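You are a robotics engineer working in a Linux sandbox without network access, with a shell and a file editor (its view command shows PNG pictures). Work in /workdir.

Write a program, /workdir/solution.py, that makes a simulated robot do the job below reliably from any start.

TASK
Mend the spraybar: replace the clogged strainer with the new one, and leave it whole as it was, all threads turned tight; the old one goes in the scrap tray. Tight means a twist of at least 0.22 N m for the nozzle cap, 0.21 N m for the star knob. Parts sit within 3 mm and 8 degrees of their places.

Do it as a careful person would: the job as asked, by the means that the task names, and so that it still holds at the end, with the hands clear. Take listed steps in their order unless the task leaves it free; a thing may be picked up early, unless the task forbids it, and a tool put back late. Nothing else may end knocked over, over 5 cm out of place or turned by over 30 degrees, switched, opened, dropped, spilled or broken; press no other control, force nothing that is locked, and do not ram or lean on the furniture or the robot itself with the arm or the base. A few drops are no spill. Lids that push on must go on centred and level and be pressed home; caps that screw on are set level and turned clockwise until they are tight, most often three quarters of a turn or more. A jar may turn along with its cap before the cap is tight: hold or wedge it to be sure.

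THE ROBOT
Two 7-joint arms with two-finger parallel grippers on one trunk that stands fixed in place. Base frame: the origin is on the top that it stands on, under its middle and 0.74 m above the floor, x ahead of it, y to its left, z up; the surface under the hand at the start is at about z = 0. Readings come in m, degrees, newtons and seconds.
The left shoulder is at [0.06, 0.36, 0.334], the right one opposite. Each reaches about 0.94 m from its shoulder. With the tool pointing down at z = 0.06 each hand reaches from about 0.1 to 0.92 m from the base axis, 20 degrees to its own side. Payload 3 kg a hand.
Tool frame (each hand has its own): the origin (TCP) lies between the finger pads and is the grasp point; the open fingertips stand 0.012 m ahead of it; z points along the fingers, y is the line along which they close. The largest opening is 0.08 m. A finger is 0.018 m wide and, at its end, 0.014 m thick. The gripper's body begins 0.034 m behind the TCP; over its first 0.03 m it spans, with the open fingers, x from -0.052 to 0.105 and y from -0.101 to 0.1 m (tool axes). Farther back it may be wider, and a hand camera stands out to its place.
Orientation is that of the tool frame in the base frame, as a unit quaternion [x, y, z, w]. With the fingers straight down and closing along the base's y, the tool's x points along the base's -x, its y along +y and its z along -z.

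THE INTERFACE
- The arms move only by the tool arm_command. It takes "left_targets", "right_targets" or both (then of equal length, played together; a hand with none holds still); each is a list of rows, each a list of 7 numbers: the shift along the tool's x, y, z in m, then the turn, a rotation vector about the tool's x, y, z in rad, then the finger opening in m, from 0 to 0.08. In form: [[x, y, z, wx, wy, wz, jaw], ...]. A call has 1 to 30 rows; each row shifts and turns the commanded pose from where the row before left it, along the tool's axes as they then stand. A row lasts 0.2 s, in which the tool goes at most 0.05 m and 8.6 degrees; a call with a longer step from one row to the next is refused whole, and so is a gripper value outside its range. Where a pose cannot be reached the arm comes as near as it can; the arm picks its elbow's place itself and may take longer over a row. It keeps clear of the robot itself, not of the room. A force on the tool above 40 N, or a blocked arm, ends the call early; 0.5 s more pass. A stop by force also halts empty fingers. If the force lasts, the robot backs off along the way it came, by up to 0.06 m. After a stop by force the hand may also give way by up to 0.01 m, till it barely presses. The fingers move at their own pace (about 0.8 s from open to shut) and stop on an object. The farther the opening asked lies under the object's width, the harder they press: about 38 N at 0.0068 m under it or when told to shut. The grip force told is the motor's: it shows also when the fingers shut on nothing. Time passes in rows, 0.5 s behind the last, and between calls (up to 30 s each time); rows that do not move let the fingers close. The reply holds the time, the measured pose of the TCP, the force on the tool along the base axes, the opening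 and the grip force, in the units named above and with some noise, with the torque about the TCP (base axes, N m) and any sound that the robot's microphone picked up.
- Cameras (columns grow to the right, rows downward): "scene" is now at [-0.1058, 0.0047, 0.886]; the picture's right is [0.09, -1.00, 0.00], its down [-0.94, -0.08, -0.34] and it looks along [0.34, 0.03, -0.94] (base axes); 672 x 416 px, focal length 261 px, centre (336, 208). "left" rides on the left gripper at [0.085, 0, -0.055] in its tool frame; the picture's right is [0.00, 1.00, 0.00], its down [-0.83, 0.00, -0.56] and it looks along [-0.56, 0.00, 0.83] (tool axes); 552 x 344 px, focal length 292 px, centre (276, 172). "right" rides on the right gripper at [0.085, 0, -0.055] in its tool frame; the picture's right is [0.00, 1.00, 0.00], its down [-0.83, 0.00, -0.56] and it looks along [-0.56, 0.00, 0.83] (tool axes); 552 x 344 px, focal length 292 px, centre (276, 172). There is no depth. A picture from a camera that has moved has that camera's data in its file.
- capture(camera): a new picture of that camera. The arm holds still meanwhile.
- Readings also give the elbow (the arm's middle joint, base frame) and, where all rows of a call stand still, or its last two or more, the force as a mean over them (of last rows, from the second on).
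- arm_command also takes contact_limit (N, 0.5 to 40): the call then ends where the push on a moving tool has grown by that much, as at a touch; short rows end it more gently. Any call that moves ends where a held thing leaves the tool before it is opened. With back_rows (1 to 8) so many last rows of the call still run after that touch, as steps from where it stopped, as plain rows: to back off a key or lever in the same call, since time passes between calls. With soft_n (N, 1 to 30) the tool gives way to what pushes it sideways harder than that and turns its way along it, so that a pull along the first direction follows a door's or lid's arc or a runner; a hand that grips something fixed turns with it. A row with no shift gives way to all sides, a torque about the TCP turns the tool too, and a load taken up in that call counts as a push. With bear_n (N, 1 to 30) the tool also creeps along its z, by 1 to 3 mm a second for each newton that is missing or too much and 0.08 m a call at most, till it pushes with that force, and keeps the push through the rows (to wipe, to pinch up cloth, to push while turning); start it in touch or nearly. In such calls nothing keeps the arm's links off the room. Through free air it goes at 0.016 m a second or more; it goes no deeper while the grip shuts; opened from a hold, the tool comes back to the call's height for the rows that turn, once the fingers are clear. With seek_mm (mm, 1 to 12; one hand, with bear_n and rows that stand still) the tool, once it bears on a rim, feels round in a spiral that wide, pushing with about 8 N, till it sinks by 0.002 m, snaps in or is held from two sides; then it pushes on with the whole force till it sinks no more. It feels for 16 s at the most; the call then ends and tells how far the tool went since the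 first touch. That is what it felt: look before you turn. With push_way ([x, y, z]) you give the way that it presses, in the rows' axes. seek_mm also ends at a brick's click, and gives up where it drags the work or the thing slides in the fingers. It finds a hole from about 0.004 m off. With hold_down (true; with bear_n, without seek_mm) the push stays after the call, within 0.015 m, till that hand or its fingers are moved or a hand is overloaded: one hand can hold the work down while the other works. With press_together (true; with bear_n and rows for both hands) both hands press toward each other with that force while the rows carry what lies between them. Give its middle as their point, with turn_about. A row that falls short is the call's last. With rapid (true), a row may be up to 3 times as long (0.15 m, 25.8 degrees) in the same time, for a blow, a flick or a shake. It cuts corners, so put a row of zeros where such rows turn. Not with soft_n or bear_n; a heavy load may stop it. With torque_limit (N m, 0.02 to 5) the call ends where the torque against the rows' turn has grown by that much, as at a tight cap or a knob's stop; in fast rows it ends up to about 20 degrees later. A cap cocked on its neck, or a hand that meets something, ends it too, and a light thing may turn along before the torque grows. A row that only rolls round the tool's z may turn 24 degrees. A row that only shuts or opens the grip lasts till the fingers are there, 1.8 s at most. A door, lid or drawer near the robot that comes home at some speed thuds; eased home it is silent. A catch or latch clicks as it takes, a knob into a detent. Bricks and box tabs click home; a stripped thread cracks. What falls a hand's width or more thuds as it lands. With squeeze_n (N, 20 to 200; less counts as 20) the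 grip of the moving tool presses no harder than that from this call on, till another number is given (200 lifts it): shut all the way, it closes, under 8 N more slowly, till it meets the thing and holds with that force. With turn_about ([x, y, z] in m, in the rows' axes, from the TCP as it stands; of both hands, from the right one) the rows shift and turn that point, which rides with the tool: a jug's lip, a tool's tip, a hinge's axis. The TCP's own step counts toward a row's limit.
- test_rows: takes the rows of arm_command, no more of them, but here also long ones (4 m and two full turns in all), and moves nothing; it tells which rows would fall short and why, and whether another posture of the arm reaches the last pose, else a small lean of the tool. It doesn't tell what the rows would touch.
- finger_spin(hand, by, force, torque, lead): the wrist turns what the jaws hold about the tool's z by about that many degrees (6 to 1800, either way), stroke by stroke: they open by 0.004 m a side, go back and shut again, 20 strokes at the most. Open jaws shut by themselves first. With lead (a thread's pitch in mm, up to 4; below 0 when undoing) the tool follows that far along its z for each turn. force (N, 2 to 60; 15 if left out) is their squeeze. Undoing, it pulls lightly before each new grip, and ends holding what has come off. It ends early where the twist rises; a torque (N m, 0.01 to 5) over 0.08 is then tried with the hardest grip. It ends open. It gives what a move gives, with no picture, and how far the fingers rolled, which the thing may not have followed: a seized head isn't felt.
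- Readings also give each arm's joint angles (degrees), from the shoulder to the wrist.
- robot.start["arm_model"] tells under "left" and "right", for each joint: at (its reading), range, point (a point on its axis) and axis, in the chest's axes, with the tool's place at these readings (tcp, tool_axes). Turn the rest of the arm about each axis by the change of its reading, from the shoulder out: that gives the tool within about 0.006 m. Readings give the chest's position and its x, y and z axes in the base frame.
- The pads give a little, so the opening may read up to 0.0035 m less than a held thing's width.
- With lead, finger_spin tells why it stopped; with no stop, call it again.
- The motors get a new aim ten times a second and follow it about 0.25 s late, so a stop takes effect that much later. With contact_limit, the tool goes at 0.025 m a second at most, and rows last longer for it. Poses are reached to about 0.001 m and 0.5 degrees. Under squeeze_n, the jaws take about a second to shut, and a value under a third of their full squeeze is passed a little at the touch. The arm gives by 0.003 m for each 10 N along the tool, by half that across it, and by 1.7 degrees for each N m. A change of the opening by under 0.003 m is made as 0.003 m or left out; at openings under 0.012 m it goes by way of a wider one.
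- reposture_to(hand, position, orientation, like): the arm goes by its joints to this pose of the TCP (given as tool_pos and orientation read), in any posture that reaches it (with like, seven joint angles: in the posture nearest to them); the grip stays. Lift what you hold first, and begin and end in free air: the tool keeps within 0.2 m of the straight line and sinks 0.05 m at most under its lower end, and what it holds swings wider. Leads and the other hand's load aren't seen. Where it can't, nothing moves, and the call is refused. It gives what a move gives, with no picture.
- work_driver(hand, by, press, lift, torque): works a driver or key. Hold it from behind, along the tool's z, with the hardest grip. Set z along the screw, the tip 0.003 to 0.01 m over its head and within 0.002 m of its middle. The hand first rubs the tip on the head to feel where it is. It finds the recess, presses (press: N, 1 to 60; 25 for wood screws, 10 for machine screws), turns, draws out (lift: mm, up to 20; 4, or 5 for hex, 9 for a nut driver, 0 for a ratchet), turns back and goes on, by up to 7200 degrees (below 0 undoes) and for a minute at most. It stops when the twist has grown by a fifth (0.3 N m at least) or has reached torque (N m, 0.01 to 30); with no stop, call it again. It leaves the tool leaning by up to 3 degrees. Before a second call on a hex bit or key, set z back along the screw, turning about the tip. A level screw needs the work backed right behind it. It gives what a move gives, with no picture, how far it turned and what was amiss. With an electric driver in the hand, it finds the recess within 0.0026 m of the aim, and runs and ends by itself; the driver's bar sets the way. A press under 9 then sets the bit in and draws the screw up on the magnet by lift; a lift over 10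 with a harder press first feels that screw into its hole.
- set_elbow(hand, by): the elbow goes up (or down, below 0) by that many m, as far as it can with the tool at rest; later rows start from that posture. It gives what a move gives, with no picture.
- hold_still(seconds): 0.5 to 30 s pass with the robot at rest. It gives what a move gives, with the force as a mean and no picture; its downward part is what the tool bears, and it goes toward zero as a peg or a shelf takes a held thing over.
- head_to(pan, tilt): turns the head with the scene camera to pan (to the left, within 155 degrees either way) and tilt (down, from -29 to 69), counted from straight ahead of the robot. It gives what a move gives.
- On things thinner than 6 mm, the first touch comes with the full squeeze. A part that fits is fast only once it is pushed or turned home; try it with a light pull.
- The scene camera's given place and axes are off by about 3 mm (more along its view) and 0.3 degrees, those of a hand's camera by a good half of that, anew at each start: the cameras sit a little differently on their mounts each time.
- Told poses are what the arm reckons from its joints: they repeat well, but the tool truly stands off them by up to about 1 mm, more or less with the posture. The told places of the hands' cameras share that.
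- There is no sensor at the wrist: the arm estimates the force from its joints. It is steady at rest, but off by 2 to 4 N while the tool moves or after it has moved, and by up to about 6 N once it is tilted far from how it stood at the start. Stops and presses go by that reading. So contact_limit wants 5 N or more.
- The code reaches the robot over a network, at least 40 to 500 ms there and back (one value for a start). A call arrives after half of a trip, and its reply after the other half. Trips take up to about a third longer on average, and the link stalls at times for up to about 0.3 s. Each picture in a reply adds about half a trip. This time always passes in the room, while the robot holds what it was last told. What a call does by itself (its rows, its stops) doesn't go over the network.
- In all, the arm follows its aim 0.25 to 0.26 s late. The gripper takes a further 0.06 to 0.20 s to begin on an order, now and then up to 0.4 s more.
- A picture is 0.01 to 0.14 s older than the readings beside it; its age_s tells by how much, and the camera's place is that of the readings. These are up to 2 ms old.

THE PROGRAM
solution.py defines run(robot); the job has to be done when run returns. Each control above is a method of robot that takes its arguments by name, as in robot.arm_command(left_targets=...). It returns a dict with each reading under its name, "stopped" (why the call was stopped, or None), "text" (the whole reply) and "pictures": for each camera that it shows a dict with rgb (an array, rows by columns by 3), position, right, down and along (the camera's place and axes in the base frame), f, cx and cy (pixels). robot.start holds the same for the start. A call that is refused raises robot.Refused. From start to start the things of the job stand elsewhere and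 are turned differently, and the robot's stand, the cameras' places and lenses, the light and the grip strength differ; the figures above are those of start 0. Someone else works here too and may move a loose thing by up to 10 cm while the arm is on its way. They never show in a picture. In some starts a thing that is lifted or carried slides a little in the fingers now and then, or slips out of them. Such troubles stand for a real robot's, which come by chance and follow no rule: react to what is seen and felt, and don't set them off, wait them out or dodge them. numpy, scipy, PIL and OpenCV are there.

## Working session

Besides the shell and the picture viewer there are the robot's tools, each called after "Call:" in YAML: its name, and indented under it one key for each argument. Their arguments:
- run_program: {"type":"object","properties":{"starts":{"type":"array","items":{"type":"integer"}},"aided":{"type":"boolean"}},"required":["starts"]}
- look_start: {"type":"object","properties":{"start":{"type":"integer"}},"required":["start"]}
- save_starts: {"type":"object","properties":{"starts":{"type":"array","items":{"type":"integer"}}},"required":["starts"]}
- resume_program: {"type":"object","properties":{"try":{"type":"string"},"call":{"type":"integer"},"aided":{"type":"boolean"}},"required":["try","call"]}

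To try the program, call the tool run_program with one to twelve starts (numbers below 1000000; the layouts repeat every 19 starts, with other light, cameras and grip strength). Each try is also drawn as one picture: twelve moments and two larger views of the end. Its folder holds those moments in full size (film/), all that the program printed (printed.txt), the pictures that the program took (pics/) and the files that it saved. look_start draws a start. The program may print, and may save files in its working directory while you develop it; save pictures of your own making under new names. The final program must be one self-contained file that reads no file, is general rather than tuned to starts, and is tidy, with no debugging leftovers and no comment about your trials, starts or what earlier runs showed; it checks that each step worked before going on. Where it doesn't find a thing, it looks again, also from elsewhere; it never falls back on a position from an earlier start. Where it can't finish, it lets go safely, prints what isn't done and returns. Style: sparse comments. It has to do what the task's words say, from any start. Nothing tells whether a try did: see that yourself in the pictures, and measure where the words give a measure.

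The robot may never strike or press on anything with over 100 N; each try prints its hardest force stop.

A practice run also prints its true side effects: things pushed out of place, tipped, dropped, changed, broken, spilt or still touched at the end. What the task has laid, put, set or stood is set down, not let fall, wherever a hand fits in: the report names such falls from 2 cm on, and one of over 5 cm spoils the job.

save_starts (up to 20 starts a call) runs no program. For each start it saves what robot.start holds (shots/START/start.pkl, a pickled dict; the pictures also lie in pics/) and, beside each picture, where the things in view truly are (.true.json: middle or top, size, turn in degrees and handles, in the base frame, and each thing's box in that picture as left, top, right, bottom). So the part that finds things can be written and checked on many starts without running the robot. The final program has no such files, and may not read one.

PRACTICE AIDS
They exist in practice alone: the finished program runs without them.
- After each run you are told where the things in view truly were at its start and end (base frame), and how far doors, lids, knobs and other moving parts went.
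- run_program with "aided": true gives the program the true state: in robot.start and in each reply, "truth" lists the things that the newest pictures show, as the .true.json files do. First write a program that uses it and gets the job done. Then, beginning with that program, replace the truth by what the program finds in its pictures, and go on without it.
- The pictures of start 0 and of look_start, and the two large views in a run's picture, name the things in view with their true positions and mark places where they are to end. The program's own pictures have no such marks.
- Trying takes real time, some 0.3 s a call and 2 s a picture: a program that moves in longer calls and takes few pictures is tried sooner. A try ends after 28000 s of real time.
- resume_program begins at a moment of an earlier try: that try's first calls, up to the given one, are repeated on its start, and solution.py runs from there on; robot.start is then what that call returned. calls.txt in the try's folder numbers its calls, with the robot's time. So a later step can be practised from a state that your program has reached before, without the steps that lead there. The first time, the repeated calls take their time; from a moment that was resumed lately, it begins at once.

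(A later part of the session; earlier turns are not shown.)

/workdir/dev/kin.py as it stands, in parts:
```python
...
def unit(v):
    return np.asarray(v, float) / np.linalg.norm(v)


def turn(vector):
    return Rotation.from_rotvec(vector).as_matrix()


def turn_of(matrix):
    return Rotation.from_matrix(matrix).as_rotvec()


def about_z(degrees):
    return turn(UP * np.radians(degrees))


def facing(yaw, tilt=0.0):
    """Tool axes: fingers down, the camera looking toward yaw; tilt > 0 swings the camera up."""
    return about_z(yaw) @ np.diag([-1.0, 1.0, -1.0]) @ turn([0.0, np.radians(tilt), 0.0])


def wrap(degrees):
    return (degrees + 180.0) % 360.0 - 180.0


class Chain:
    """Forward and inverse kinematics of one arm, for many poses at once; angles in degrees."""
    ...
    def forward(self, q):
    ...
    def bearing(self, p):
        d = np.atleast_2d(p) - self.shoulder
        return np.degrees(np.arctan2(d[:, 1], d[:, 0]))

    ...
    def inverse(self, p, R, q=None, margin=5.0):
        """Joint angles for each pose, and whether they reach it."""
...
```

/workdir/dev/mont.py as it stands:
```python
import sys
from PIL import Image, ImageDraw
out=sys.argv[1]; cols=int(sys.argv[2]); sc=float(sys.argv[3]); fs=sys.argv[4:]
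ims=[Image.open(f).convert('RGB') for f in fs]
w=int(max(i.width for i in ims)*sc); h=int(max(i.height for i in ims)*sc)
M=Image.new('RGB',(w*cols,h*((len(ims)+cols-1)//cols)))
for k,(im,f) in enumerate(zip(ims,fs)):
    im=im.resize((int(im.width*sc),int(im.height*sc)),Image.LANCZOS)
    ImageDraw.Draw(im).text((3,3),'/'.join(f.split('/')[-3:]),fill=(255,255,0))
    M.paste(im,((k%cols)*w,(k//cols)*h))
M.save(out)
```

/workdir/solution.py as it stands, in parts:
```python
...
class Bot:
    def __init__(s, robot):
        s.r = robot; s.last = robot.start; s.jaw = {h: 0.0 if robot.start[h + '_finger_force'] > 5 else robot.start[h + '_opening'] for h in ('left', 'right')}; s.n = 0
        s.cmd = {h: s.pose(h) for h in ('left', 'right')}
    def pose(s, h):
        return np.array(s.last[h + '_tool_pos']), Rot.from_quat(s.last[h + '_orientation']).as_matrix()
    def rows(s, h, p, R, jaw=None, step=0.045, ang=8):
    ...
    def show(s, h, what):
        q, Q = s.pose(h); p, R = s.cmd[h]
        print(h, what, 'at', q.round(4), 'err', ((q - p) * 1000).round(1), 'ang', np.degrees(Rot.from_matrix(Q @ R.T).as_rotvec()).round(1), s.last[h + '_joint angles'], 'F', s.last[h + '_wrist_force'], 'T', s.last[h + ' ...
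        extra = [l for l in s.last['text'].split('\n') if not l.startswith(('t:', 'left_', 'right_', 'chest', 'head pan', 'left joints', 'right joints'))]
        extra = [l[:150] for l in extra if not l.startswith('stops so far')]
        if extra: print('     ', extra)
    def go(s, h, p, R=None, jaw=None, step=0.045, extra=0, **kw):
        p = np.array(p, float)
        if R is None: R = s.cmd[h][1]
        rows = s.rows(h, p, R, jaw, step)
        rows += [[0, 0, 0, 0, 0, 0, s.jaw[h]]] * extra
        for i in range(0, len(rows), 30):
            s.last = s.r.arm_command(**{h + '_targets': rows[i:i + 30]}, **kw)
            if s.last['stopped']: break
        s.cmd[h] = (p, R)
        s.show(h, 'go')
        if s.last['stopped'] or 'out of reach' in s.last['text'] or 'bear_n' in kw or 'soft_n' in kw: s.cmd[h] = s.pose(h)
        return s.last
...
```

```bash
cd /workdir; cat > dev/arm.py <<'EOF'


CAMERA_AT = np.array([0.085, 0.0, -0.055])
CAMERA_ALONG = unit([-0.561, 0.0, 0.828])
READY_JOINTS = [20.0, -25.0, 0.0, 135.0, 0.0, 70.0, -25.0]
PARKED_JOINTS = [15.0, -20.0, -90.0, 135.0, -22.0, 85.0, -45.0]


class Trouble(Exception):
    """A step that did not work."""


class Arm:
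    """One arm: its readings and the pose that it was last told."""

    def __init__(self, robot, name):
        self.robot, self.name = robot, name
        self.chain = Chain(robot.start, name)
        self.note(robot.start)
        self.told = self.p, self.R
        self.jaw = self.opening
        self.parked = False

    def note(self, reply):
        def read(key):
            return np.array(reply[f'{self.name}_{key}'])
        self.reply = reply
        self.p, self.R = read('tool_pos'), Rotation.from_quat(read('orientation')).as_matrix()
        self.force, self.torque, self.q = read('wrist_force'), read('wrist_torque'), read('joint angles')
        self.opening, self.squeeze = float(read('opening')), float(read('finger_force'))
        return reply

    def rows(self, poses, step):
        p0, R0 = self.told
        rows = []
        for p, R in poses:
            spin = turn_of(R0.T @ R)
            count = int(max(np.linalg.norm(p - p0) / step, np.linalg.norm(spin) / np.radians(8.3))) + 1
            for k in range(count):
                shift = (R0 @ turn(spin * k / count)).T @ (p - p0) / count
                rows.append([float(v) for v in (*shift, *(spin / count), self.jaw)])
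            p0, R0 = p, R
        return rows

    def follow(self, poses, step=0.045, jaw=None, rest=0, **options):
        """Runs through the poses; tells whether the last one was reached without a stop."""
        if jaw is not None:
            self.jaw = float(np.clip(jaw, 0.0, 0.08))
        rows = self.rows(poses, step) + [[0.0] * 6 + [self.jaw]] * rest
        for k in range(0, len(rows), 30):
            reply = self.note(self.robot.arm_command(**{f'{self.name}_targets': rows[k:k + 30]}, **options))
            if reply['stopped'] or 'out of reach' in reply['text']:
                self.told = self.p, self.R
                return False
        self.told = poses[-1]
        return True

    def move(self, p, R=None, **options):
        return self.follow([(np.array(p, float), self.told[1] if R is None else R)], **options)

    def shift(self, by, **options):
        return self.move(self.told[0] + by, **options)

    def settle(self, p, R, within=0.0004):
        """Moves through free air to the pose and takes out what is left of the error."""
        reached = self.move(p, R, step=0.02)
        for _ in range(3):
            if not reached or max(np.linalg.norm(self.p - p), 0.12 * np.linalg.norm(turn_of(self.R.T @ R))) < within:
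                break
            self.told = self.p, self.R
            reached = self.move(p, R)
        return reached

    def posture(self, joints):
        p, R = (v[0] for v in self.chain.forward(joints)[:2])
        self.note(self.robot.reposture_to(hand=self.name, position=p.tolist(), like=list(joints),
                                          orientation=Rotation.from_matrix(R).as_quat().tolist()))
        self.told = (self.p, self.R) if self.reply['stopped'] else (p, R)

    def sweep(self, p0, R0, q0, p1, R1, q1):
        """Poses along an arc round the shoulder, rolling the way that the last joint allows."""
        hub = self.chain.shoulder
        (r0, a0), (r1, a1) = ((np.hypot(*(p - hub)[:2]), self.chain.bearing(p)[0]) for p in (p0, p1))
        roll = self.chain.side * (q1[6] - q0[6]) + a1 - a0
        apart = R1 @ R0.T
        plain = np.degrees(np.arctan2(apart[1, 0] - apart[0, 1], apart[0, 0] + apart[1, 1]))
        roll += wrap(plain - roll)
        lean = turn_of(R0.T @ about_z(-roll) @ R1)
        count = int(max(np.linalg.norm(p1 - p0) / 0.035, (abs(roll) + np.degrees(np.linalg.norm(lean))) / 8.0)) + 1
        poses = []
        for s in np.arange(1, count + 1) / count:
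            r, a = r0 + s * (r1 - r0), np.radians(a0 + s * (a1 - a0))
            p = np.array([hub[0] + r * np.cos(a), hub[1] + r * np.sin(a), p0[2] + s * (p1[2] - p0[2])])
            poses.append((p, about_z(s * roll) @ R0 @ turn(s * lean)))
        return poses
EOF
cat > dev/dbg.py <<'EOF'


import pickle
np.set_printoptions(precision=4, suppress=True, linewidth=200)
_count = [0]
def snap(arm, tag):
    r = arm.robot.capture(camera=arm.name)
    r['state'] = dict(name=arm.name, p=arm.p, R=arm.R, q=arm.q, opening=arm.opening, squeeze=arm.squeeze)
    pickle.dump(r, open('snap%02d_%s.pkl' % (_count[0], tag), 'wb')); _count[0] += 1
    return r
def show(arm, what=''):
    extra = [l[:170] for l in arm.reply['text'].split('\n') if not l.startswith(('t:', 'left_', 'right_', 'chest', 'head pan', 'left joints', 'right joints', 'stops so far'))]
    print(arm.name, what, arm.p, 'e', ((arm.p - arm.told[0]) * 1000).round(1), np.degrees(turn_of(arm.R @ arm.told[1].T)).round(1), arm.q.round(0), 'F', arm.force, 'T', arm.torque, 'op', arm.opening, arm.squeeze, 't', arm.reply['t'], extra or '')
def travel(arm, p, R, height=None, **kw):
    p = np.array(p, float)
    q, good = arm.chain.inverse(p, R)
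    if not good[0]: print('NO IK', p)
    p0, R0 = arm.told
    a, b = p0.copy(), p.copy()
    if height: a[2] = max(a[2], height); b[2] = max(b[2], height)
    ok = arm.follow([(a, R0)] + arm.sweep(a, R0, arm.q, b, R, q[0]) + [(p, R)], **kw)
    if not ok: show(arm, 'FAILED')
    return ok
def view_pose(target, distance, yaw, tilt):
    R = facing(yaw, tilt)
    return np.array(target) - R @ (CAMERA_ALONG * distance + CAMERA_AT), R
def ready(arm):
    if not arm.parked:
        p, R = (v[0] for v in arm.chain.forward(READY_JOINTS)[:2])
        travel(arm, p, R, 0.36)
    arm.posture(READY_JOINTS); arm.parked = False
def park(arm):
    ready(arm); arm.posture(PARKED_JOINTS); arm.parked = True
EOF
cat dev/kin.py dev/arm.py dev/dbg.py > solution.py; cat >> solution.py <<'EOF'

def run(robot):
    L, R = Arm(robot, 'left'), Arm(robot, 'right')
    things = {}
    def keep(r):
        for t in r['truth']: things.setdefault(t['name'], {})[tuple(t.get('centre', t.get('top')))] = t
    for a in (L, R):
        a.move([*a.p[:2], 0.42], jaw=0.08)
    park(L); show(L, 'parked')
    ready(R); show(R, 'ready')
    for tgt in ((0.42, -0.38, 0), (0.30, -0.02, 0)):
        travel(R, *view_pose(tgt, 0.55, 0, 25)); show(R); keep(snap(R, 'survey'))
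    park(R); ready(L)
    for tgt in ((0.42, 0.5, 0), (0.30, 0.2, 0)):
        travel(L, *view_pose(tgt, 0.55, 0, 25)); show(L); keep(snap(L, 'survey'))
    knobs = sorted(things['star knob'], key=lambda c: c[1])
    print('strainer', things.get('new strainer'))
    for a, other, k in ((L, R, knobs[0]), (R, L, knobs[-1])):
        if a is R: park(L); ready(R)
        b = a.chain.bearing(np.array(k))[0]
        for yaw, z in ((60, 0.19), (60, 0.14), (-30, 0.14), (-120, 0.14), (-190, 0.14)):
            travel(a, [k[0], k[1], z], facing(b + a.chain.side * yaw), 0.36 if z > 0.15 else None); show(a); snap(a, 'knob')
EOF
python3 - <<'EOF'
import sys; sys.path.insert(0,'/workdir')
exec(open('/workdir/solution.py').read())
st=pickle.load(open('/workdir/shots/4/start.pkl','rb'))
for n in ('left','right'):
    c=Chain(st,n)
    for q in (READY_JOINTS,PARKED_JOINTS):
        p,R,pts,ax=c.forward(q); print(n,p,R[0][:,2],R[0][:,0],pts[0][3],pts[0][4])
EOF
```

```text
left [[0.4532 0.2168 0.3944]] [ 0.      0.0001 -1.    ] [-0.7067  0.7075  0.    ] [0.005  0.3801 0.6553] [0.3706 0.2469 0.6015]
left [[0.1188 0.7138 0.2126]] [-0.256  -0.5437 -0.7993] [-0.9201 -0.1166  0.374 ] [-0.0228  0.4677  0.631 ] [0.1331 0.7674 0.4306]
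right [[ 0.453  -0.2172  0.3945]] [ 0.0001 -0.     -1.    ] [-0.7074 -0.7068 -0.    ] [ 0.0047 -0.3801  0.6553] [ 0.3703 -0.2472  0.6014]
right [[ 0.1184 -0.7139  0.2127]] [-0.2555  0.5439 -0.7993] [-0.9199  0.1175  0.374 ] [-0.0231 -0.4678  0.631 ] [ 0.1326 -0.7675  0.4306]
```

Call:
run_program:
  starts: [0,5,18]
  aided: true

```text
start 0: the program ran to its end; ended at 86 s after 44 calls; force stops 0; side effects: none; picture: runs/010_start0/film.png
truly, at the start (base frame, m): new strainer middle [0.202, 0.363, 0.017], turned 37.0 degrees; nozzle guard middle [0.21, 0.0, 0.089], turned -90.0 degrees; star knob middle [0.21, 0.188, 0.105], turned -90.0 degrees; star knob middle [0.21, -0.188, 0.105], turned -90.0 degrees; scrap tray top [0.21, -0.335, 0.004], turned -90.0 degrees; leaflet middle [0.454, 0.014, 0.133], turned -78.0 degrees; penetrating oil can middle [0.64, -0.55, 0.099], turned -96.0 degrees
truly, at the end (base frame, m): brass tip middle [0.21, 0.135, 0.09], turned -90.0 degrees; new strainer middle [0.202, 0.363, 0.017], turned 37.0 degrees; brass tip middle [0.21, -0.135, 0.09], turned -90.0 degrees; nozzle guard middle [0.21, 0.0, 0.089], turned -90.0 degrees; nozzle cap middle [0.21, 0.135, 0.075], turned -90.0 degrees; nozzle cap middle [0.21, -0.135, 0.075], turned -90.0 degrees; star knob middle [0.21, 0.188, 0.105], turned -90.0 degrees; star knob middle [0.21, -0.188, 0.105], turned -90.0 degrees; scrap tray top [0.21, -0.335, 0.004], turned -90.0 degrees; strainer block middle [0.2, 0.29, 0.015], turned -90.0 degrees; leaflet middle [0.454, 0.014, 0.133], turned -78.0 degrees
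16. 109.  21.] F [ 0.4  0.2 -0.6] T [ 0.09  0.03 -0.03] op 0.0799 0.1 t 33.3 ['hardest press of base, trunk or arm so far: 72 N']
strainer {(0.202, 0.363, 0.017): {'name': 'new strainer', 'centre': [0.202, 0.363, 0.017], 'size': [0.021, 0.021, 0.034], 'yaw': 37.0, 'tilt': 0, 'foot_top_z': [0.0, 0.034]}}
left  [ 0.2095 -0.1881  0.1895] e [-0.5 -0.1 -0.5] [ 0.2  0.1 -0. ] [ 30.  20.  46. 122. -20.  46.  74.] F [-0.3 -0.8  0.2] T [ 0.14 -0.13 -0.05] op 0.0799 0.0 t 37.5 ['hardest press of base, trunk or arm so far: 72 N']
left  [ 0.2095 -0.1878  0.1399] e [-0.5  0.2 -0.1] [ 0.1 -0.  -0.1] [ 34.  26.  41. 122. -26.  41.  78.] F [0.4 1.6 1. ] T [-0.06  0.08  0.18] op 0.0799 0.0 t 39.1 ['hardest press of base, trunk or arm so far: 72 N']
left  [ 0.2097 -0.1878  0.1399] e [-0.3  0.2 -0.1] [-0.2 -0.1  0.1] [ 19.  35.  57. 121. -42.  46.  -2.] F [0.7 0.3 0. ] T [ 0.22 -0.12 -0.19] op 0.0799 0.0 t 42.7 ['hardest press of base, trunk or arm so far: 72 N']
left  [ 0.2095 -0.1878  0.1403] e [-0.5  0.2  0.3] [ 0.2 -0.1 -0.1] [ 10.  47.  68. 119. -56.  56. -85.] F [ 0.1  0.5 -0.6] T [ 0.07 -0.11 -0.03] op 0.0799 0.0 t 46.3 ['hardest press of base, trunk or arm so far: 72 N']
left  [ 0.2095 -0.1876  0.1401] e [-0.5  0.4  0.1] [ 0.2  0.  -0.1] [   7.   56.   74.  118.  -64.   62. -151.] F [ 0.5 -0.1  0.1] T [ 0.14 -0.16 -0.08] op 0.0799 0.0 t 49.4 ['hardest press of base, trunk or arm so far: 72 N']
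right  [0.2094 0.1886 0.1899] e [-0.6  0.6 -0.1] [-0.   0.1  0. ] [ 42.  17.  33. 122. -13.  44.  69.] F [-0.1 -0.6  0.6] T [-0.14  0.04 -0.19] op 0.0799 0.0 t 74.0 ['hardest press of base, trunk or arm so far: 72 N']
right  [0.2102 0.1885 0.1398] e [ 0.2  0.5 -0.2] [-0.   0.1  0.1] [ 44.  23.  30. 123. -18.  39.  72.] F [ 0.  -0.8  1.2] T [-0.04  0.11 -0.12] op 0.0799 0.0 t 75.6 ['hardest press of base, trunk or arm so far: 72 N']
right  [0.2105 0.1883 0.1394] e [ 0.5  0.3 -0.6] [ 0.2 -0.1 -0.1] [ 30.  28.  45. 122. -30.  41. -10.] F [ 1.1 -0.8  0.8] T [-0.09  0.19  0.01] op 0.0799 0.1 t 79.2 ['hardest press of base, trunk or arm so far: 72 N']
right  [0.2104 0.1882 0.1398] e [ 0.4  0.2 -0.2] [-0.1  0.2  0. ] [ 17.  38.  60. 120. -45.  49. -91.] F [-0.4 -0.9  0.2] T [-0.05 -0.07 -0.05] op 0.0799 0.0 t 82.8 ['hardest press of base, trunk or arm so far: 72 N']
right  [0.2105 0.1882 0.1395] e [ 0.5  0.2 -0.5] [ 0.1 -0.2 -0.2] [  10.   47.   69.  119.  -56.   56. -154.] F [0.4 0.4 0.9] T [-0.06  0.21  0.1 ] op 0.0799 0.0 t 85.8 ['hardest press of base, trunk or arm so far: 72 N']

start 5: the program ran to its end; ended at 97 s after 44 calls; force stops 1, the hardest at 40 N; side effects: none; picture: runs/010_start5/film.png
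truly, at the start (base frame, m): brass tip middle [0.21, 0.185, 0.09], turned -90.0 degrees; new strainer middle [0.183, 0.314, 0.017], turned 159.0 degrees; brass tip middle [0.21, 0.095, 0.09], turned -90.0 degrees; brass tip middle [0.21, 0.005, 0.09], turned -90.0 degrees; brass tip middle [0.21, -0.085, 0.09], turned -90.0 degrees; nozzle guard middle [0.21, 0.05, 0.089], turned -90.0 degrees; star knob middle [0.21, 0.238, 0.105], turned -90.0 degrees; star knob middle [0.21, -0.138, 0.105], turned -90.0 degrees; penetrating oil can middle [0.64, -0.5, 0.099], turned -96.0 degrees; leaflet middle [0.454, 0.132, 0.133], turned -99.0 degrees; scrap tray middle [0.21, -0.285, 0.014], turned -90.0 degrees
truly, at the end (base frame, m): brass tip middle [0.21, 0.185, 0.09], turned -90.0 degrees; new strainer middle [0.183, 0.314, 0.017], turned 159.0 degrees; brass tip middle [0.21, -0.085, 0.09], turned -90.0 degrees; nozzle guard middle [0.21, 0.05, 0.089], turned -90.0 degrees; nozzle cap middle [0.21, 0.185, 0.075], turned -90.0 degrees; nozzle cap middle [0.21, -0.085, 0.075], turned -90.0 degrees; star knob middle [0.21, 0.238, 0.105], turned -90.0 degrees; star knob middle [0.21, -0.138, 0.105], turned -90.0 degrees; leaflet middle [0.454, 0.132, 0.133], turned -99.0 degrees
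now the measured one']
right FAILED [ 0.3987 -0.3229  0.4563] e [0. 0. 0.] [0. 0. 0.] [  6. -23.  -1. 122.   1. 105.   4.] F [0.  0.1 1.4] T [ 0.07 -0.09  0.02] op 0.0799 0.0 t 20.7 ['the right wrist leant on something, up to 52 N', 'stopped in row 3 (right hand): the arm was blocked; the commanded pose is now the measured one']
left  [0.3861 0.5001 0.4577] e [-0.5  0.1  0.4] [-0.1  0.1  0.2] [ -1. -22. -14. 120. -11. 106. -14.] F [-0.2 -1.5 -0.6] T [ 0.05 -0.08 -0.13] op 0.0799 0.0 t 32.9 
left  [0.2663 0.2003 0.4569] e [-0.3  0.3 -0.4] [0.  0.1 0.1] [ 12. -40.  11. 134.  16. 109.  21.] F [-0.9 -0.2 -0.8] T [-0.05 -0.27  0.05] op 0.0799 0.0 t 36.7 
strainer {(0.183, 0.314, 0.017): {'name': 'new strainer', 'centre': [0.183, 0.314, 0.017], 'size': [0.021, 0.021, 0.034], 'yaw': 159.0, 'tilt': 0, 'foot_top_z': [0.0, 0.034]}}
left  [ 0.209  -0.1388  0.1903] e [-1.  -0.8  0.3] [ 0.1 -0.  -0.2] [ 21.  12.  53. 132. -15.  42.  70.] F [-0.6  0.9 -0.5] T [-0.15 -0.23  0.09] op 0.0799 0.0 t 41.6 
left  [ 0.209  -0.138   0.1396] e [-1.   0.  -0.4] [ 0.1 -0.  -0.2] [ 26.  20.  46. 133. -24.  36.  77.] F [-0.4  0.6  0.1] T [-0.22 -0.18  0.08] op 0.0799 0.2 t 43.8 
left  [ 0.209  -0.1381  0.1398] e [-1.  -0.1 -0.2] [ 0.1 -0.2 -0.2] [ 11.  28.  61. 131. -39.  42.  -3.] F [-1.   1.4 -0.9] T [-0.16 -0.18  0.02] op 0.0799 0.1 t 48.0 
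left  [ 0.209  -0.1382  0.1396] e [-1.  -0.2 -0.4] [-0.1 -0.1  0.1] [  1.  43.  73. 129. -56.  52. -83.] F [-0.3  0.4 -0.9] T [ 0.02 -0.22  0.1 ] op 0.0799 0.1 t 52.2 
left  [ 0.2091 -0.1385  0.1399] e [-0.9 -0.5 -0.1] [-0.1 -0.2 -0.1] [  -2.   53.   78.  128.  -65.   59. -148.] F [-2.4  0.9 -1.2] T [-0.03 -0.38  0.13] op 0.0799 0.0 t 55.9 
right  [0.2097 0.2382 0.1905] e [-0.3  0.2  0.5] [-0.   0.1 -0.2] [ 48.  24.  30. 111. -16.  49.  70.] F [0.3 0.7 1.8] T [-0.14  0.13  0.01] op 0.0799 0.0 t 82.1 
right  [0.2101 0.2383 0.1403] e [0.1 0.3 0.3] [-0.1  0.2 -0.2] [ 50.  29.  28. 112. -19.  43.  72.] F [ 0.9  0.  -0.2] T [ 0.13  0.05 -0.28] op 0.0799 0.0 t 84.3 
right  [0.2098 0.2382 0.1403] e [-0.2  0.2  0.3] [-0.2  0.1  0.2] [ 36.  35.  42. 111. -32.  47. -10.] F [2.  1.2 0.2] T [-0.1   0.19 -0.14] op 0.0799 0.1 t 88.5 
right  [0.2106 0.238  0.1402] e [0.6 0.  0.2] [-0.1 -0.  -0. ] [ 25.  44.  57. 110. -46.  53. -92.] F [ 1.8  0.5 -0.3] T [0.11 0.31 0.  ] op 0.0799 0.1 t 92.8 
right  [0.2107 0.2379 0.1402] e [ 0.7 -0.1  0.2] [ 0.2 -0.3 -0.1] [  19.   52.   65.  109.  -56.   59. -156.] F [1.6 0.3 2.1] T [-0.06  0.2  -0.07] op 0.0799 0.0 t 96.4

start 18: the program ran to its end; ended at 85 s after 44 calls; force stops 1, the hardest at 116 N; side effects: none; picture: runs/010_start18/film.png
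truly, at the start (base frame, m): brass tip middle [0.26, 0.065, 0.09], turned -90.0 degrees; nozzle guard middle [0.26, 0.2, 0.089], turned -90.0 degrees; star knob middle [0.26, 0.388, 0.105], turned -90.0 degrees; star knob middle [0.26, 0.012, 0.105], turned -90.0 degrees; leaflet middle [0.457, 0.281, 0.133], turned -78.0 degrees; strainer block middle [0.25, 0.49, 0.015], turned -90.0 degrees
truly, at the end (base frame, m): brass tip middle [0.26, 0.335, 0.09], turned -90.0 degrees; brass tip middle [0.26, 0.065, 0.09], turned -90.0 degrees; nozzle guard middle [0.26, 0.2, 0.089], turned -90.0 degrees; nozzle cap middle [0.26, 0.335, 0.075], turned -90.0 degrees; nozzle cap middle [0.26, 0.065, 0.075], turned -90.0 degrees; star knob middle [0.26, 0.388, 0.105], turned -90.0 degrees; star knob middle [0.26, 0.012, 0.105], turned -90.0 degrees; strainer block middle [0.25, 0.49, 0.015], turned -90.0 degrees; leaflet middle [0.457, 0.281, 0.133], turned -78.0 degrees
. -11. 106. -14.] F [1.8 0.  1.1] T [ 0.   -0.06 -0.14] op 0.0799 0.1 t 33.4 
left  [0.2665 0.1995 0.4568] e [-0.1 -0.5 -0.5] [-0.   0.1 -0.1] [ 12. -40.  12. 134.  16. 109.  21.] F [1.5 1.1 0.3] T [-0.07  0.01  0.  ] op 0.0799 0.0 t 36.7 
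strainer {(0.153, 0.489, 0.017): {'name': 'new strainer', 'centre': [0.153, 0.489, 0.017], 'size': [0.021, 0.021, 0.034], 'yaw': 124.0, 'tilt': 0, 'foot_top_z': [0.0, 0.034]}}
left  [0.2598 0.0115 0.1898] e [-0.2 -0.5 -0.2] [-0.1  0.2  0.2] [ 10. -17.  53. 154.  22.  38.  44.] F [-0.2  0.2 -0.4] T [-0.07  0.03 -0.13] op 0.0799 0.1 t 39.8 
left  [0.2597 0.0124 0.1397] e [-0.3  0.4 -0.3] [-0.2  0.1  0.3] [  3.  -5.  59. 156.  10.  27.  53.] F [ 0.  -0.1  0. ] T [-0.01 -0.03  0.01] op 0.0799 0.1 t 41.3 
left  [0.2603 0.0118 0.1398] e [ 0.3 -0.2 -0.2] [ 0.1  0.2 -0.1] [ 12.  -4.  49. 156.   7.  27. -35.] F [ 0.2  0.6 -0.2] T [-0.13  0.08  0.  ] op 0.0799 0.1 t 44.8 
left  [0.26   0.0118 0.1399] e [ 0.  -0.2 -0.1] [-0.1  0.1  0.1] [  20.   -4.   42.  156.    6.   27. -124.] F [ 0.  -0.6  0.1] T [0.09 0.08 0.02] op 0.0799 0.1 t 48.5 
left  [0.2603 0.0117 0.1393] e [ 0.3 -0.3 -0.7] [-0.   0.2 -0.1] [  24.   -3.   36.  156.    4.   26. -193.] F [ 0.5 -0.7 -0.3] T [ 0.02  0.13 -0.03] op 0.0799 0.0 t 51.4 
right FAILED [0.2676 0.3797 0.3603] e [0. 0. 0.] [0. 0. 0.] [ 69.  57.  18.  26. -16.  98.  62.] F [-0.1  0.6 -1.3] T [-0.14  0.03  0.08] op 0.0799 0.1 t 72.7 ['right hand out of reach, approached as far as the arm can: row 20 (row 20: the arm is stretched; short by 0.011 m and 0.0 degrees)']
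right  [0.2676 0.3797 0.3603] e [0. 0. 0.] [0. 0. 0.] [ 69.  57.  18.  26. -16.  98.  62.] F [-0.1  0.6 -1.3] T [-0.14  0.03  0.08] op 0.0799 0.1 t 72.7 ['right hand out of reach, approached as far as the arm can: row 20 (row 20: the arm is stretched; short by 0.011 m and 0.0 degrees)']
right  [0.2589 0.3879 0.1398] e [-1.1 -0.1 -0.2] [-0.   0.1  0.3] [ 61.  58.  24.  61. -22.  65.  68.] F [-0.2  0.6  0. ] T [-0.22 -0.17  0.07] op 0.0799 0.0 t 75.4 
right  [0.2591 0.3891 0.1399] e [-0.9  1.1 -0.1] [0.  0.4 0.2] [ 55.  61.  35.  60. -32.  68. -18.] F [ 0.4 -0.6 -1.7] T [-0.03 -0.02 -0.05] op 0.0799 0.0 t 78.9 
right  [0.259  0.3882 0.1395] e [-1.   0.2 -0.5] [0.1 0.2 0.1] [  50.   65.   47.   60.  -44.   71. -104.] F [0.1 0.  0.9] T [-0.12  0.02  0.09] op 0.0799 0.0 t 82.3 
right  [0.2592 0.388  0.1397] e [-0.8  0.  -0.3] [0.  0.2 0.3] [  47.   69.   54.   59.  -52.   74. -172.] F [-0.8  1.3  0.2] T [-0.16 -0.11 -0.03] op 0.0799 0.1 t 85.2
```

```bash
cd /workdir; for s in 0 5 18; do head -6 runs/010_start$s/printed.txt | cut -c1-330; echo; done; python3 dev/mont.py pics/a.png 4 0.63 $(for s in 0 5 18; do ls runs/010_start$s/pics/*.png | sed -n '4,7p'; done)
```

```text
left parked [0.1182 0.7137 0.213 ] e [-0.3 -0.   0.2] [ 0. -0.  0.] [ 15. -19. -90. 135. -21.  85. -46.] F [-1.4  1.2  0.8] T [ 0.11 -0.29  0.15] op 0.0799 0.1 t 9.1 ['the right wrist leant on something, up to 5 N']
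right ready [ 0.453  -0.2171  0.3941] e [ 0.1 -0.1 -0.4] [-0.3  0.  -0.2] [ 18. -25.   2. 135.   0.  70. -25.] F [ 0.7 -1.  -0.3] T [-0.02  0.15 -0.09] op 0.0799 0.0 t 12.3 
right  [ 0.3866 -0.3803  0.4578] e [-0.  -0.3  0.5] [-0.1  0.1  0. ] [  3. -25.  -4. 123.  -2. 107.  -1.] F [ 2.4 -0.3 -0.8] T [ 0.02  0.38 -0.02] op 0.0799 0.1 t 15.1 
right FAILED [ 0.3949 -0.3215  0.46  ] e [0. 0. 0.] [0. 0. 0.] [  5. -23.  -0. 121.   2. 107.   6.] F [1.1 0.1 0.9] T [-0.03  0.19  0.04] op 0.0799 0.0 t 16.8 ['the right wrist leant on something, up to 132 N', 'hardest press of base, trunk or arm so far: 72 N', 'stopped in row 5 (right hand): the arm was blocked; the commanded 
right  [ 0.3949 -0.3215  0.46  ] e [0. 0. 0.] [0. 0. 0.] [  5. -23.  -0. 121.   2. 107.   6.] F [1.1 0.1 0.9] T [-0.03  0.19  0.04] op 0.0799 0.0 t 16.8 ['the right wrist leant on something, up to 132 N', 'hardest press of base, trunk or arm so far: 72 N', 'stopped in row 5 (right hand): the arm was blocked; the commanded pose i
right FAILED [ 0.3866 -0.3181  0.4565] e [0. 0. 0.] [0. 0. 0.] [  6. -25.   0. 124.   2. 105.   5.] F [2.  0.5 0.2] T [-0.14  0.2   0.09] op 0.0799 0.1 t 18.9 ['the right wrist leant on something, up to 44 N', 'hardest press of base, trunk or arm so far: 72 N', 'stopped in row 3 (right hand): the arm was blocked; the commanded p

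left parked [0.1183 0.714  0.2124] e [-0.3  0.1 -0.3] [-0.2 -0.1 -0.2] [ 15. -19. -90. 135. -21.  85. -46.] F [-0.5  0.6 -2.6] T [-0.1  -0.23  0.15] op 0.0799 0.0 t 10.2 ['the right wrist leant on something, up to 7 N']
right FAILED [ 0.5579 -0.3362  0.3918] e [0. 0. 0.] [0. 0. 0.] [  0. -10.   2. 121.   1.  70.  -3.] F [ 1.1  0.7 -0.6] T [-0.03  0.15  0.11] op 0.0799 0.0 t 11.7 ['the right wrist leant on something, up to 40 N', 'stopped in row 4 (right hand): the arm was blocked; the commanded pose is now the measured one']
right ready [ 0.4525 -0.2167  0.3943] e [-0.6  0.3 -0.4] [-0.1 -0.1  0. ] [ 19. -25.   1. 135.   0.  70. -25.] F [1.7 1.1 2.5] T [-0.09  0.18 -0.09] op 0.0799 0.1 t 13.3 ['the right wrist leant on something, up to 5 N']
right  [ 0.3864 -0.3798  0.4574] e [-0.2  0.2  0.1] [ 0.1  0.1 -0.1] [  4. -25.  -5. 123.  -2. 107.  -1.] F [1.9 1.6 0.3] T [-0.08  0.28  0.08] op 0.0799 0.0 t 16.4 
right FAILED [ 0.3946 -0.3257  0.4592] e [0. 0. 0.] [0. 0. 0.] [  6. -23.  -1. 121.   2. 106.   6.] F [0.3 0.6 2.4] T [-0.14 -0.03 -0.08] op 0.0799 0.0 t 18.6 ['the right wrist leant on something, up to 74 N', 'stopped in row 5 (right hand): the arm was blocked; the commanded pose is now the measured one']
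right  [ 0.3946 -0.3257  0.4592] e [0. 0. 0.] [0. 0. 0.] [  6. -23.  -1. 121.   2. 106.   6.] F [0.3 0.6 2.4] T [-0.14 -0.03 -0.08] op 0.0799 0.0 t 18.6 ['the right wrist leant on something, up to 74 N', 'stopped in row 5 (right hand): the arm was blocked; the commanded pose is now the measured one']

left parked [0.1177 0.7142 0.2128] e [-1.   0.5  0.3] [-0.1 -0.1 -0. ] [ 15. -19. -90. 135. -21.  85. -46.] F [-0.6  0.9 -0.5] T [-0.2  -0.11  0.04] op 0.0799 0.1 t 10.2 ['the right wrist leant on something, up to 21 N']
right ready [ 0.4531 -0.2167  0.3938] e [ 0.1  0.3 -0.5] [ 0.3 -0.   0.2] [ 20. -25.   0. 135.   0.  70. -25.] F [-0.9 -0.8 -0.6] T [ 0.1  -0.16 -0.07] op 0.0799 0.0 t 14.2 
right  [ 0.3864 -0.3802  0.4578] e [-0.2 -0.2  0.5] [ 0.  -0.2  0.2] [  4. -25.  -6. 123.  -3. 107.  -1.] F [ 0.7  0.8 -1.1] T [-0.27  0.08  0.06] op 0.0799 0.2 t 17.0 
right  [ 0.2662 -0.0199  0.4572] e [-0.4  0.1 -0.1] [-0.   0.2 -0.2] [ 21. -21.  23. 119.  25.  99.  41.] F [ 1.5  0.2 -0.4] T [-0.21  0.15  0.11] op 0.0799 0.0 t 20.2 
left  [0.3862 0.5004 0.4579] e [-0.4  0.4  0.6] [-0.   0.1 -0.1] [ -1. -22. -14. 120. -11. 106. -14.] F [1.8 0.  1.1] T [ 0.   -0.06 -0.14] op 0.0799 0.1 t 33.4 
left  [0.2665 0.1995 0.4568] e [-0.1 -0.5 -0.5] [-0.   0.1 -0.1] [ 12. -40.  12. 134.  16. 109.  21.] F [1.5 1.1 0.3] T [-0.07  0.01  0.  ] op 0.0799 0.0 t 36.7 
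```

View /workdir/pics/a.png

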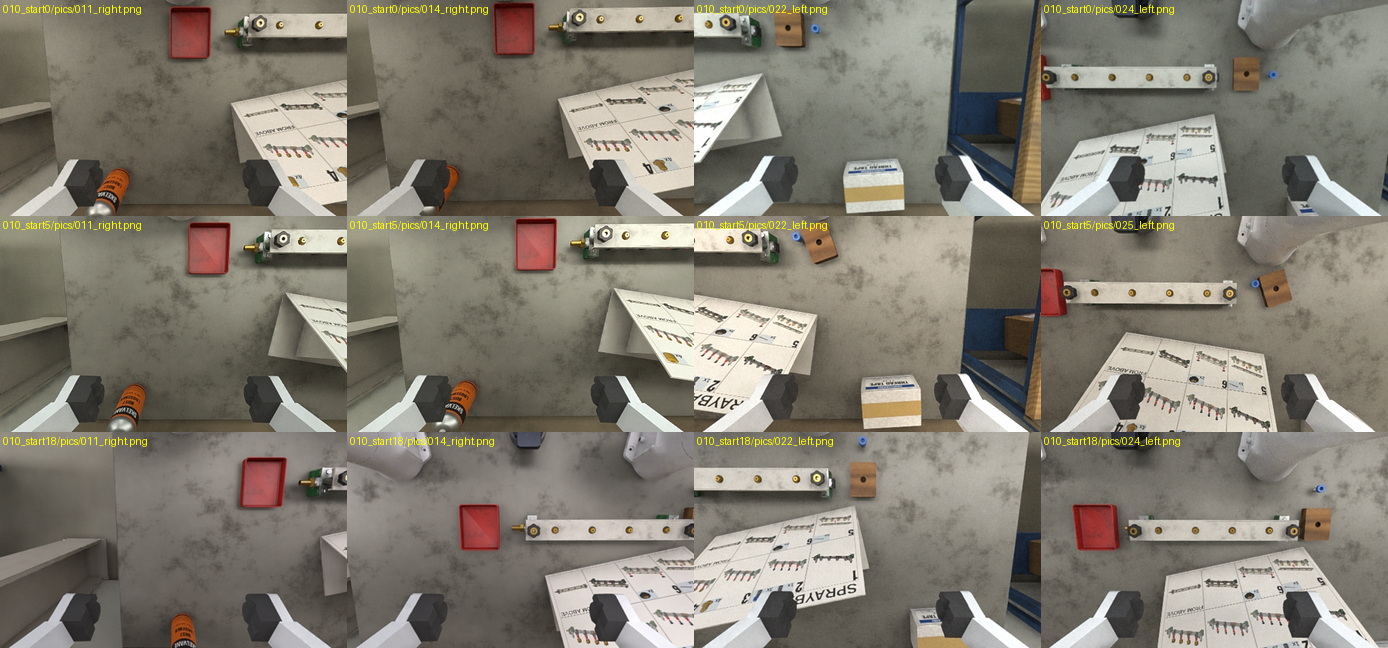

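```bash
cd /workdir; cat dev/kin.py dev/arm.py dev/dbg.py > solution.py; cat >> solution.py <<'EOF'

def run(robot):
    L, R = Arm(robot, 'left'), Arm(robot, 'right')
    for a in (L, R):
        a.move([0.42, a.p[1], 0.33], jaw=0.08)
    for a in (L, R):
        a.posture(PARKED_JOINTS)
    for k, (pan, tilt) in enumerate(((0, 25), (-35, 20), (35, 20), (-100, 35), (100, 35), (0, 69))):
        robot.head_to(pan=pan, tilt=tilt)
        pickle.dump(robot.capture(camera='scene'), open('head%d.pkl' % k, 'wb'))
EOF
```

```text
(no output)
```

Call:
run_program:
  starts: [0,2]

```text
start 0: the program ran to its end; ended at 25 s after 16 calls; force stops 0; side effects: none; picture: runs/011_start0/film.png
truly, at the start (base frame, m): new strainer middle [0.202, 0.363, 0.017], turned 37.0 degrees; nozzle guard middle [0.21, 0.0, 0.089], turned -90.0 degrees; star knob middle [0.21, 0.188, 0.105], turned -90.0 degrees; star knob middle [0.21, -0.188, 0.105], turned -90.0 degrees; scrap tray top [0.21, -0.335, 0.004], turned -90.0 degrees; leaflet middle [0.454, 0.014, 0.133], turned -78.0 degrees; penetrating oil can middle [0.64, -0.55, 0.099], turned -96.0 degrees
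truly, at the end (base frame, m): new strainer middle [0.202, 0.363, 0.017], turned 37.0 degrees; nozzle guard middle [0.21, 0.0, 0.089], turned -90.0 degrees; nozzle cap middle [0.21, -0.135, 0.075], turned -90.0 degrees; star knob middle [0.21, 0.188, 0.105], turned -90.0 degrees; star knob middle [0.21, -0.188, 0.105], turned -90.0 degrees; scrap tray top [0.21, -0.335, 0.004], turned -90.0 degrees; scrap tray middle [0.21, -0.335, 0.014], turned -90.0 degrees

start 2: the program ran to its end; ended at 23 s after 16 calls; force stops 0; side effects: none; picture: runs/011_start2/film.png
truly, at the start (base frame, m): new strainer middle [0.268, 0.469, 0.017], turned -134.0 degrees; nozzle guard middle [0.31, 0.1, 0.089], turned -90.0 degrees; star knob middle [0.31, 0.288, 0.105], turned -90.0 degrees; star knob middle [0.31, -0.088, 0.105], turned -90.0 degrees; scrap tray top [0.31, -0.235, 0.004], turned -90.0 degrees; leaflet middle [0.529, -0.025, 0.133], turned -96.0 degrees; strainer block middle [0.3, 0.39, 0.015], turned -90.0 degrees; scrap tray middle [0.31, -0.235, 0.014], turned -90.0 degrees; penetrating oil can middle [0.74, -0.45, 0.099], turned -96.0 degrees; thread tape box middle [0.74, 0.62, 0.045], turned -86.0 degrees
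truly, at the end (base frame, m): new strainer middle [0.268, 0.469, 0.017], turned -134.0 degrees; nozzle guard middle [0.31, 0.1, 0.089], turned -90.0 degrees; star knob middle [0.31, 0.288, 0.105], turned -90.0 degrees; star knob middle [0.31, -0.088, 0.105], turned -90.0 degrees; scrap tray top [0.31, -0.235, 0.004], turned -90.0 degrees; strainer block middle [0.3, 0.39, 0.015], turned -90.0 degrees
```

```bash
cd /workdir; python3 dev/mont.py pics/a.png 2 1.0 $(ls runs/011_start0/pics/*_scene.png | sed -n '2,7p')
```

```text
(no output)
```

View /workdir/pics/a.png

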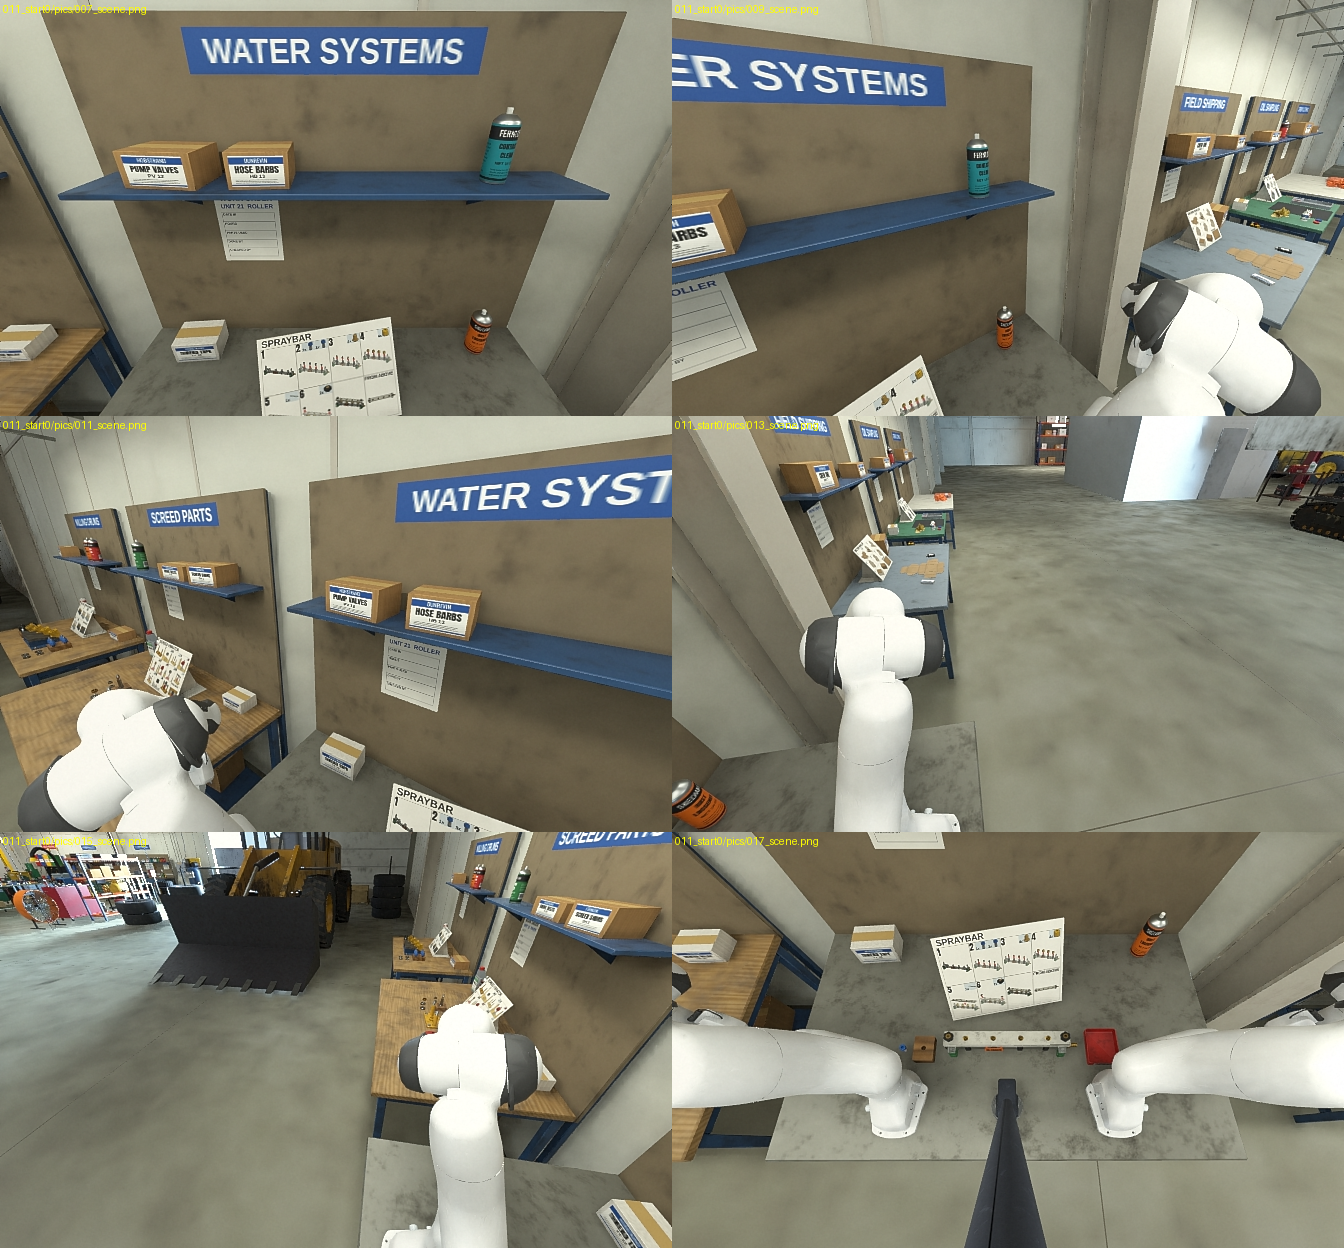

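```bash
cd /workdir; python3 - <<'EOF'
import pickle,numpy as np
p=pickle.load(open('runs/011_start0/head0.pkl','rb'))['pictures']['scene']
def ray(u,v): return p['along']+p['right']*(u-p['cx'])/p['f']+p['down']*(v-p['cy'])/p['f']
def at(u,v,k,val):
    r=ray(u,v); return (p['position']+r*(val-p['position'][k])/r[k]).round(3)
w=at(420,327,2,0); print('wall foot',w)
b=at(400,173,0,w[0]); print('shelf back',b)
print('front top',at(400,196,2,b[2]),at(60,196,2,b[2]),at(609,196,2,b[2]))
f=at(400,196,2,b[2]); print('front bottom',at(400,199.5,0,f[0]))
print('bracket',at(467,205,0,w[0]),at(201,206,0,w[0]))
EOF
python3 - <<'EOF'
from PIL import Image
M=Image.new('RGB',(1344,416))
M.paste(Image.open('/workdir/shots/7/pics/000_scene.png').crop((0,0,168,104)).resize((672,416),Image.LANCZOS),(0,0))
M.paste(Image.open('/workdir/runs/011_start0/pics/011_scene.png').crop((100,110,300,234)).resize((672,416),Image.LANCZOS),(672,0))
M.save('/workdir/pics/a.png')
EOF
grep -n "hardest\|leant" runs/010_start18/printed.txt | cut -c1-60,150-330; cat runs/010_start18/calls.txt | head -8;  grep -o "stops so far.\{30\}" -r runs/010_start18/*.txt | head
```

```text
wall foot [ 0.737 -0.365  0.   ]
shelf back [ 0.737 -0.206  0.694]
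front top [ 0.543 -0.163  0.694] [0.544 0.699 0.694] [ 0.543 -0.693  0.694]
front bottom [ 0.543 -0.164  0.685]
bracket [ 0.737 -0.445  0.581] [0.737 0.458 0.578]
1:left parked [0.1177 0.7142 0.2128] e [-1.   0.5  0.3] [-0.] op 0.0799 0.1 t 10.2 ['the right wrist leant on something, up to 21 N']
1 1.3 s arm_command
2 2.5 s arm_command
3 5.5 s arm_command
4 6.9 s reposture_to
5 10.2 s reposture_to
6 13.2 s arm_command
7 14.2 s reposture_to
8 17.0 s arm_command
```

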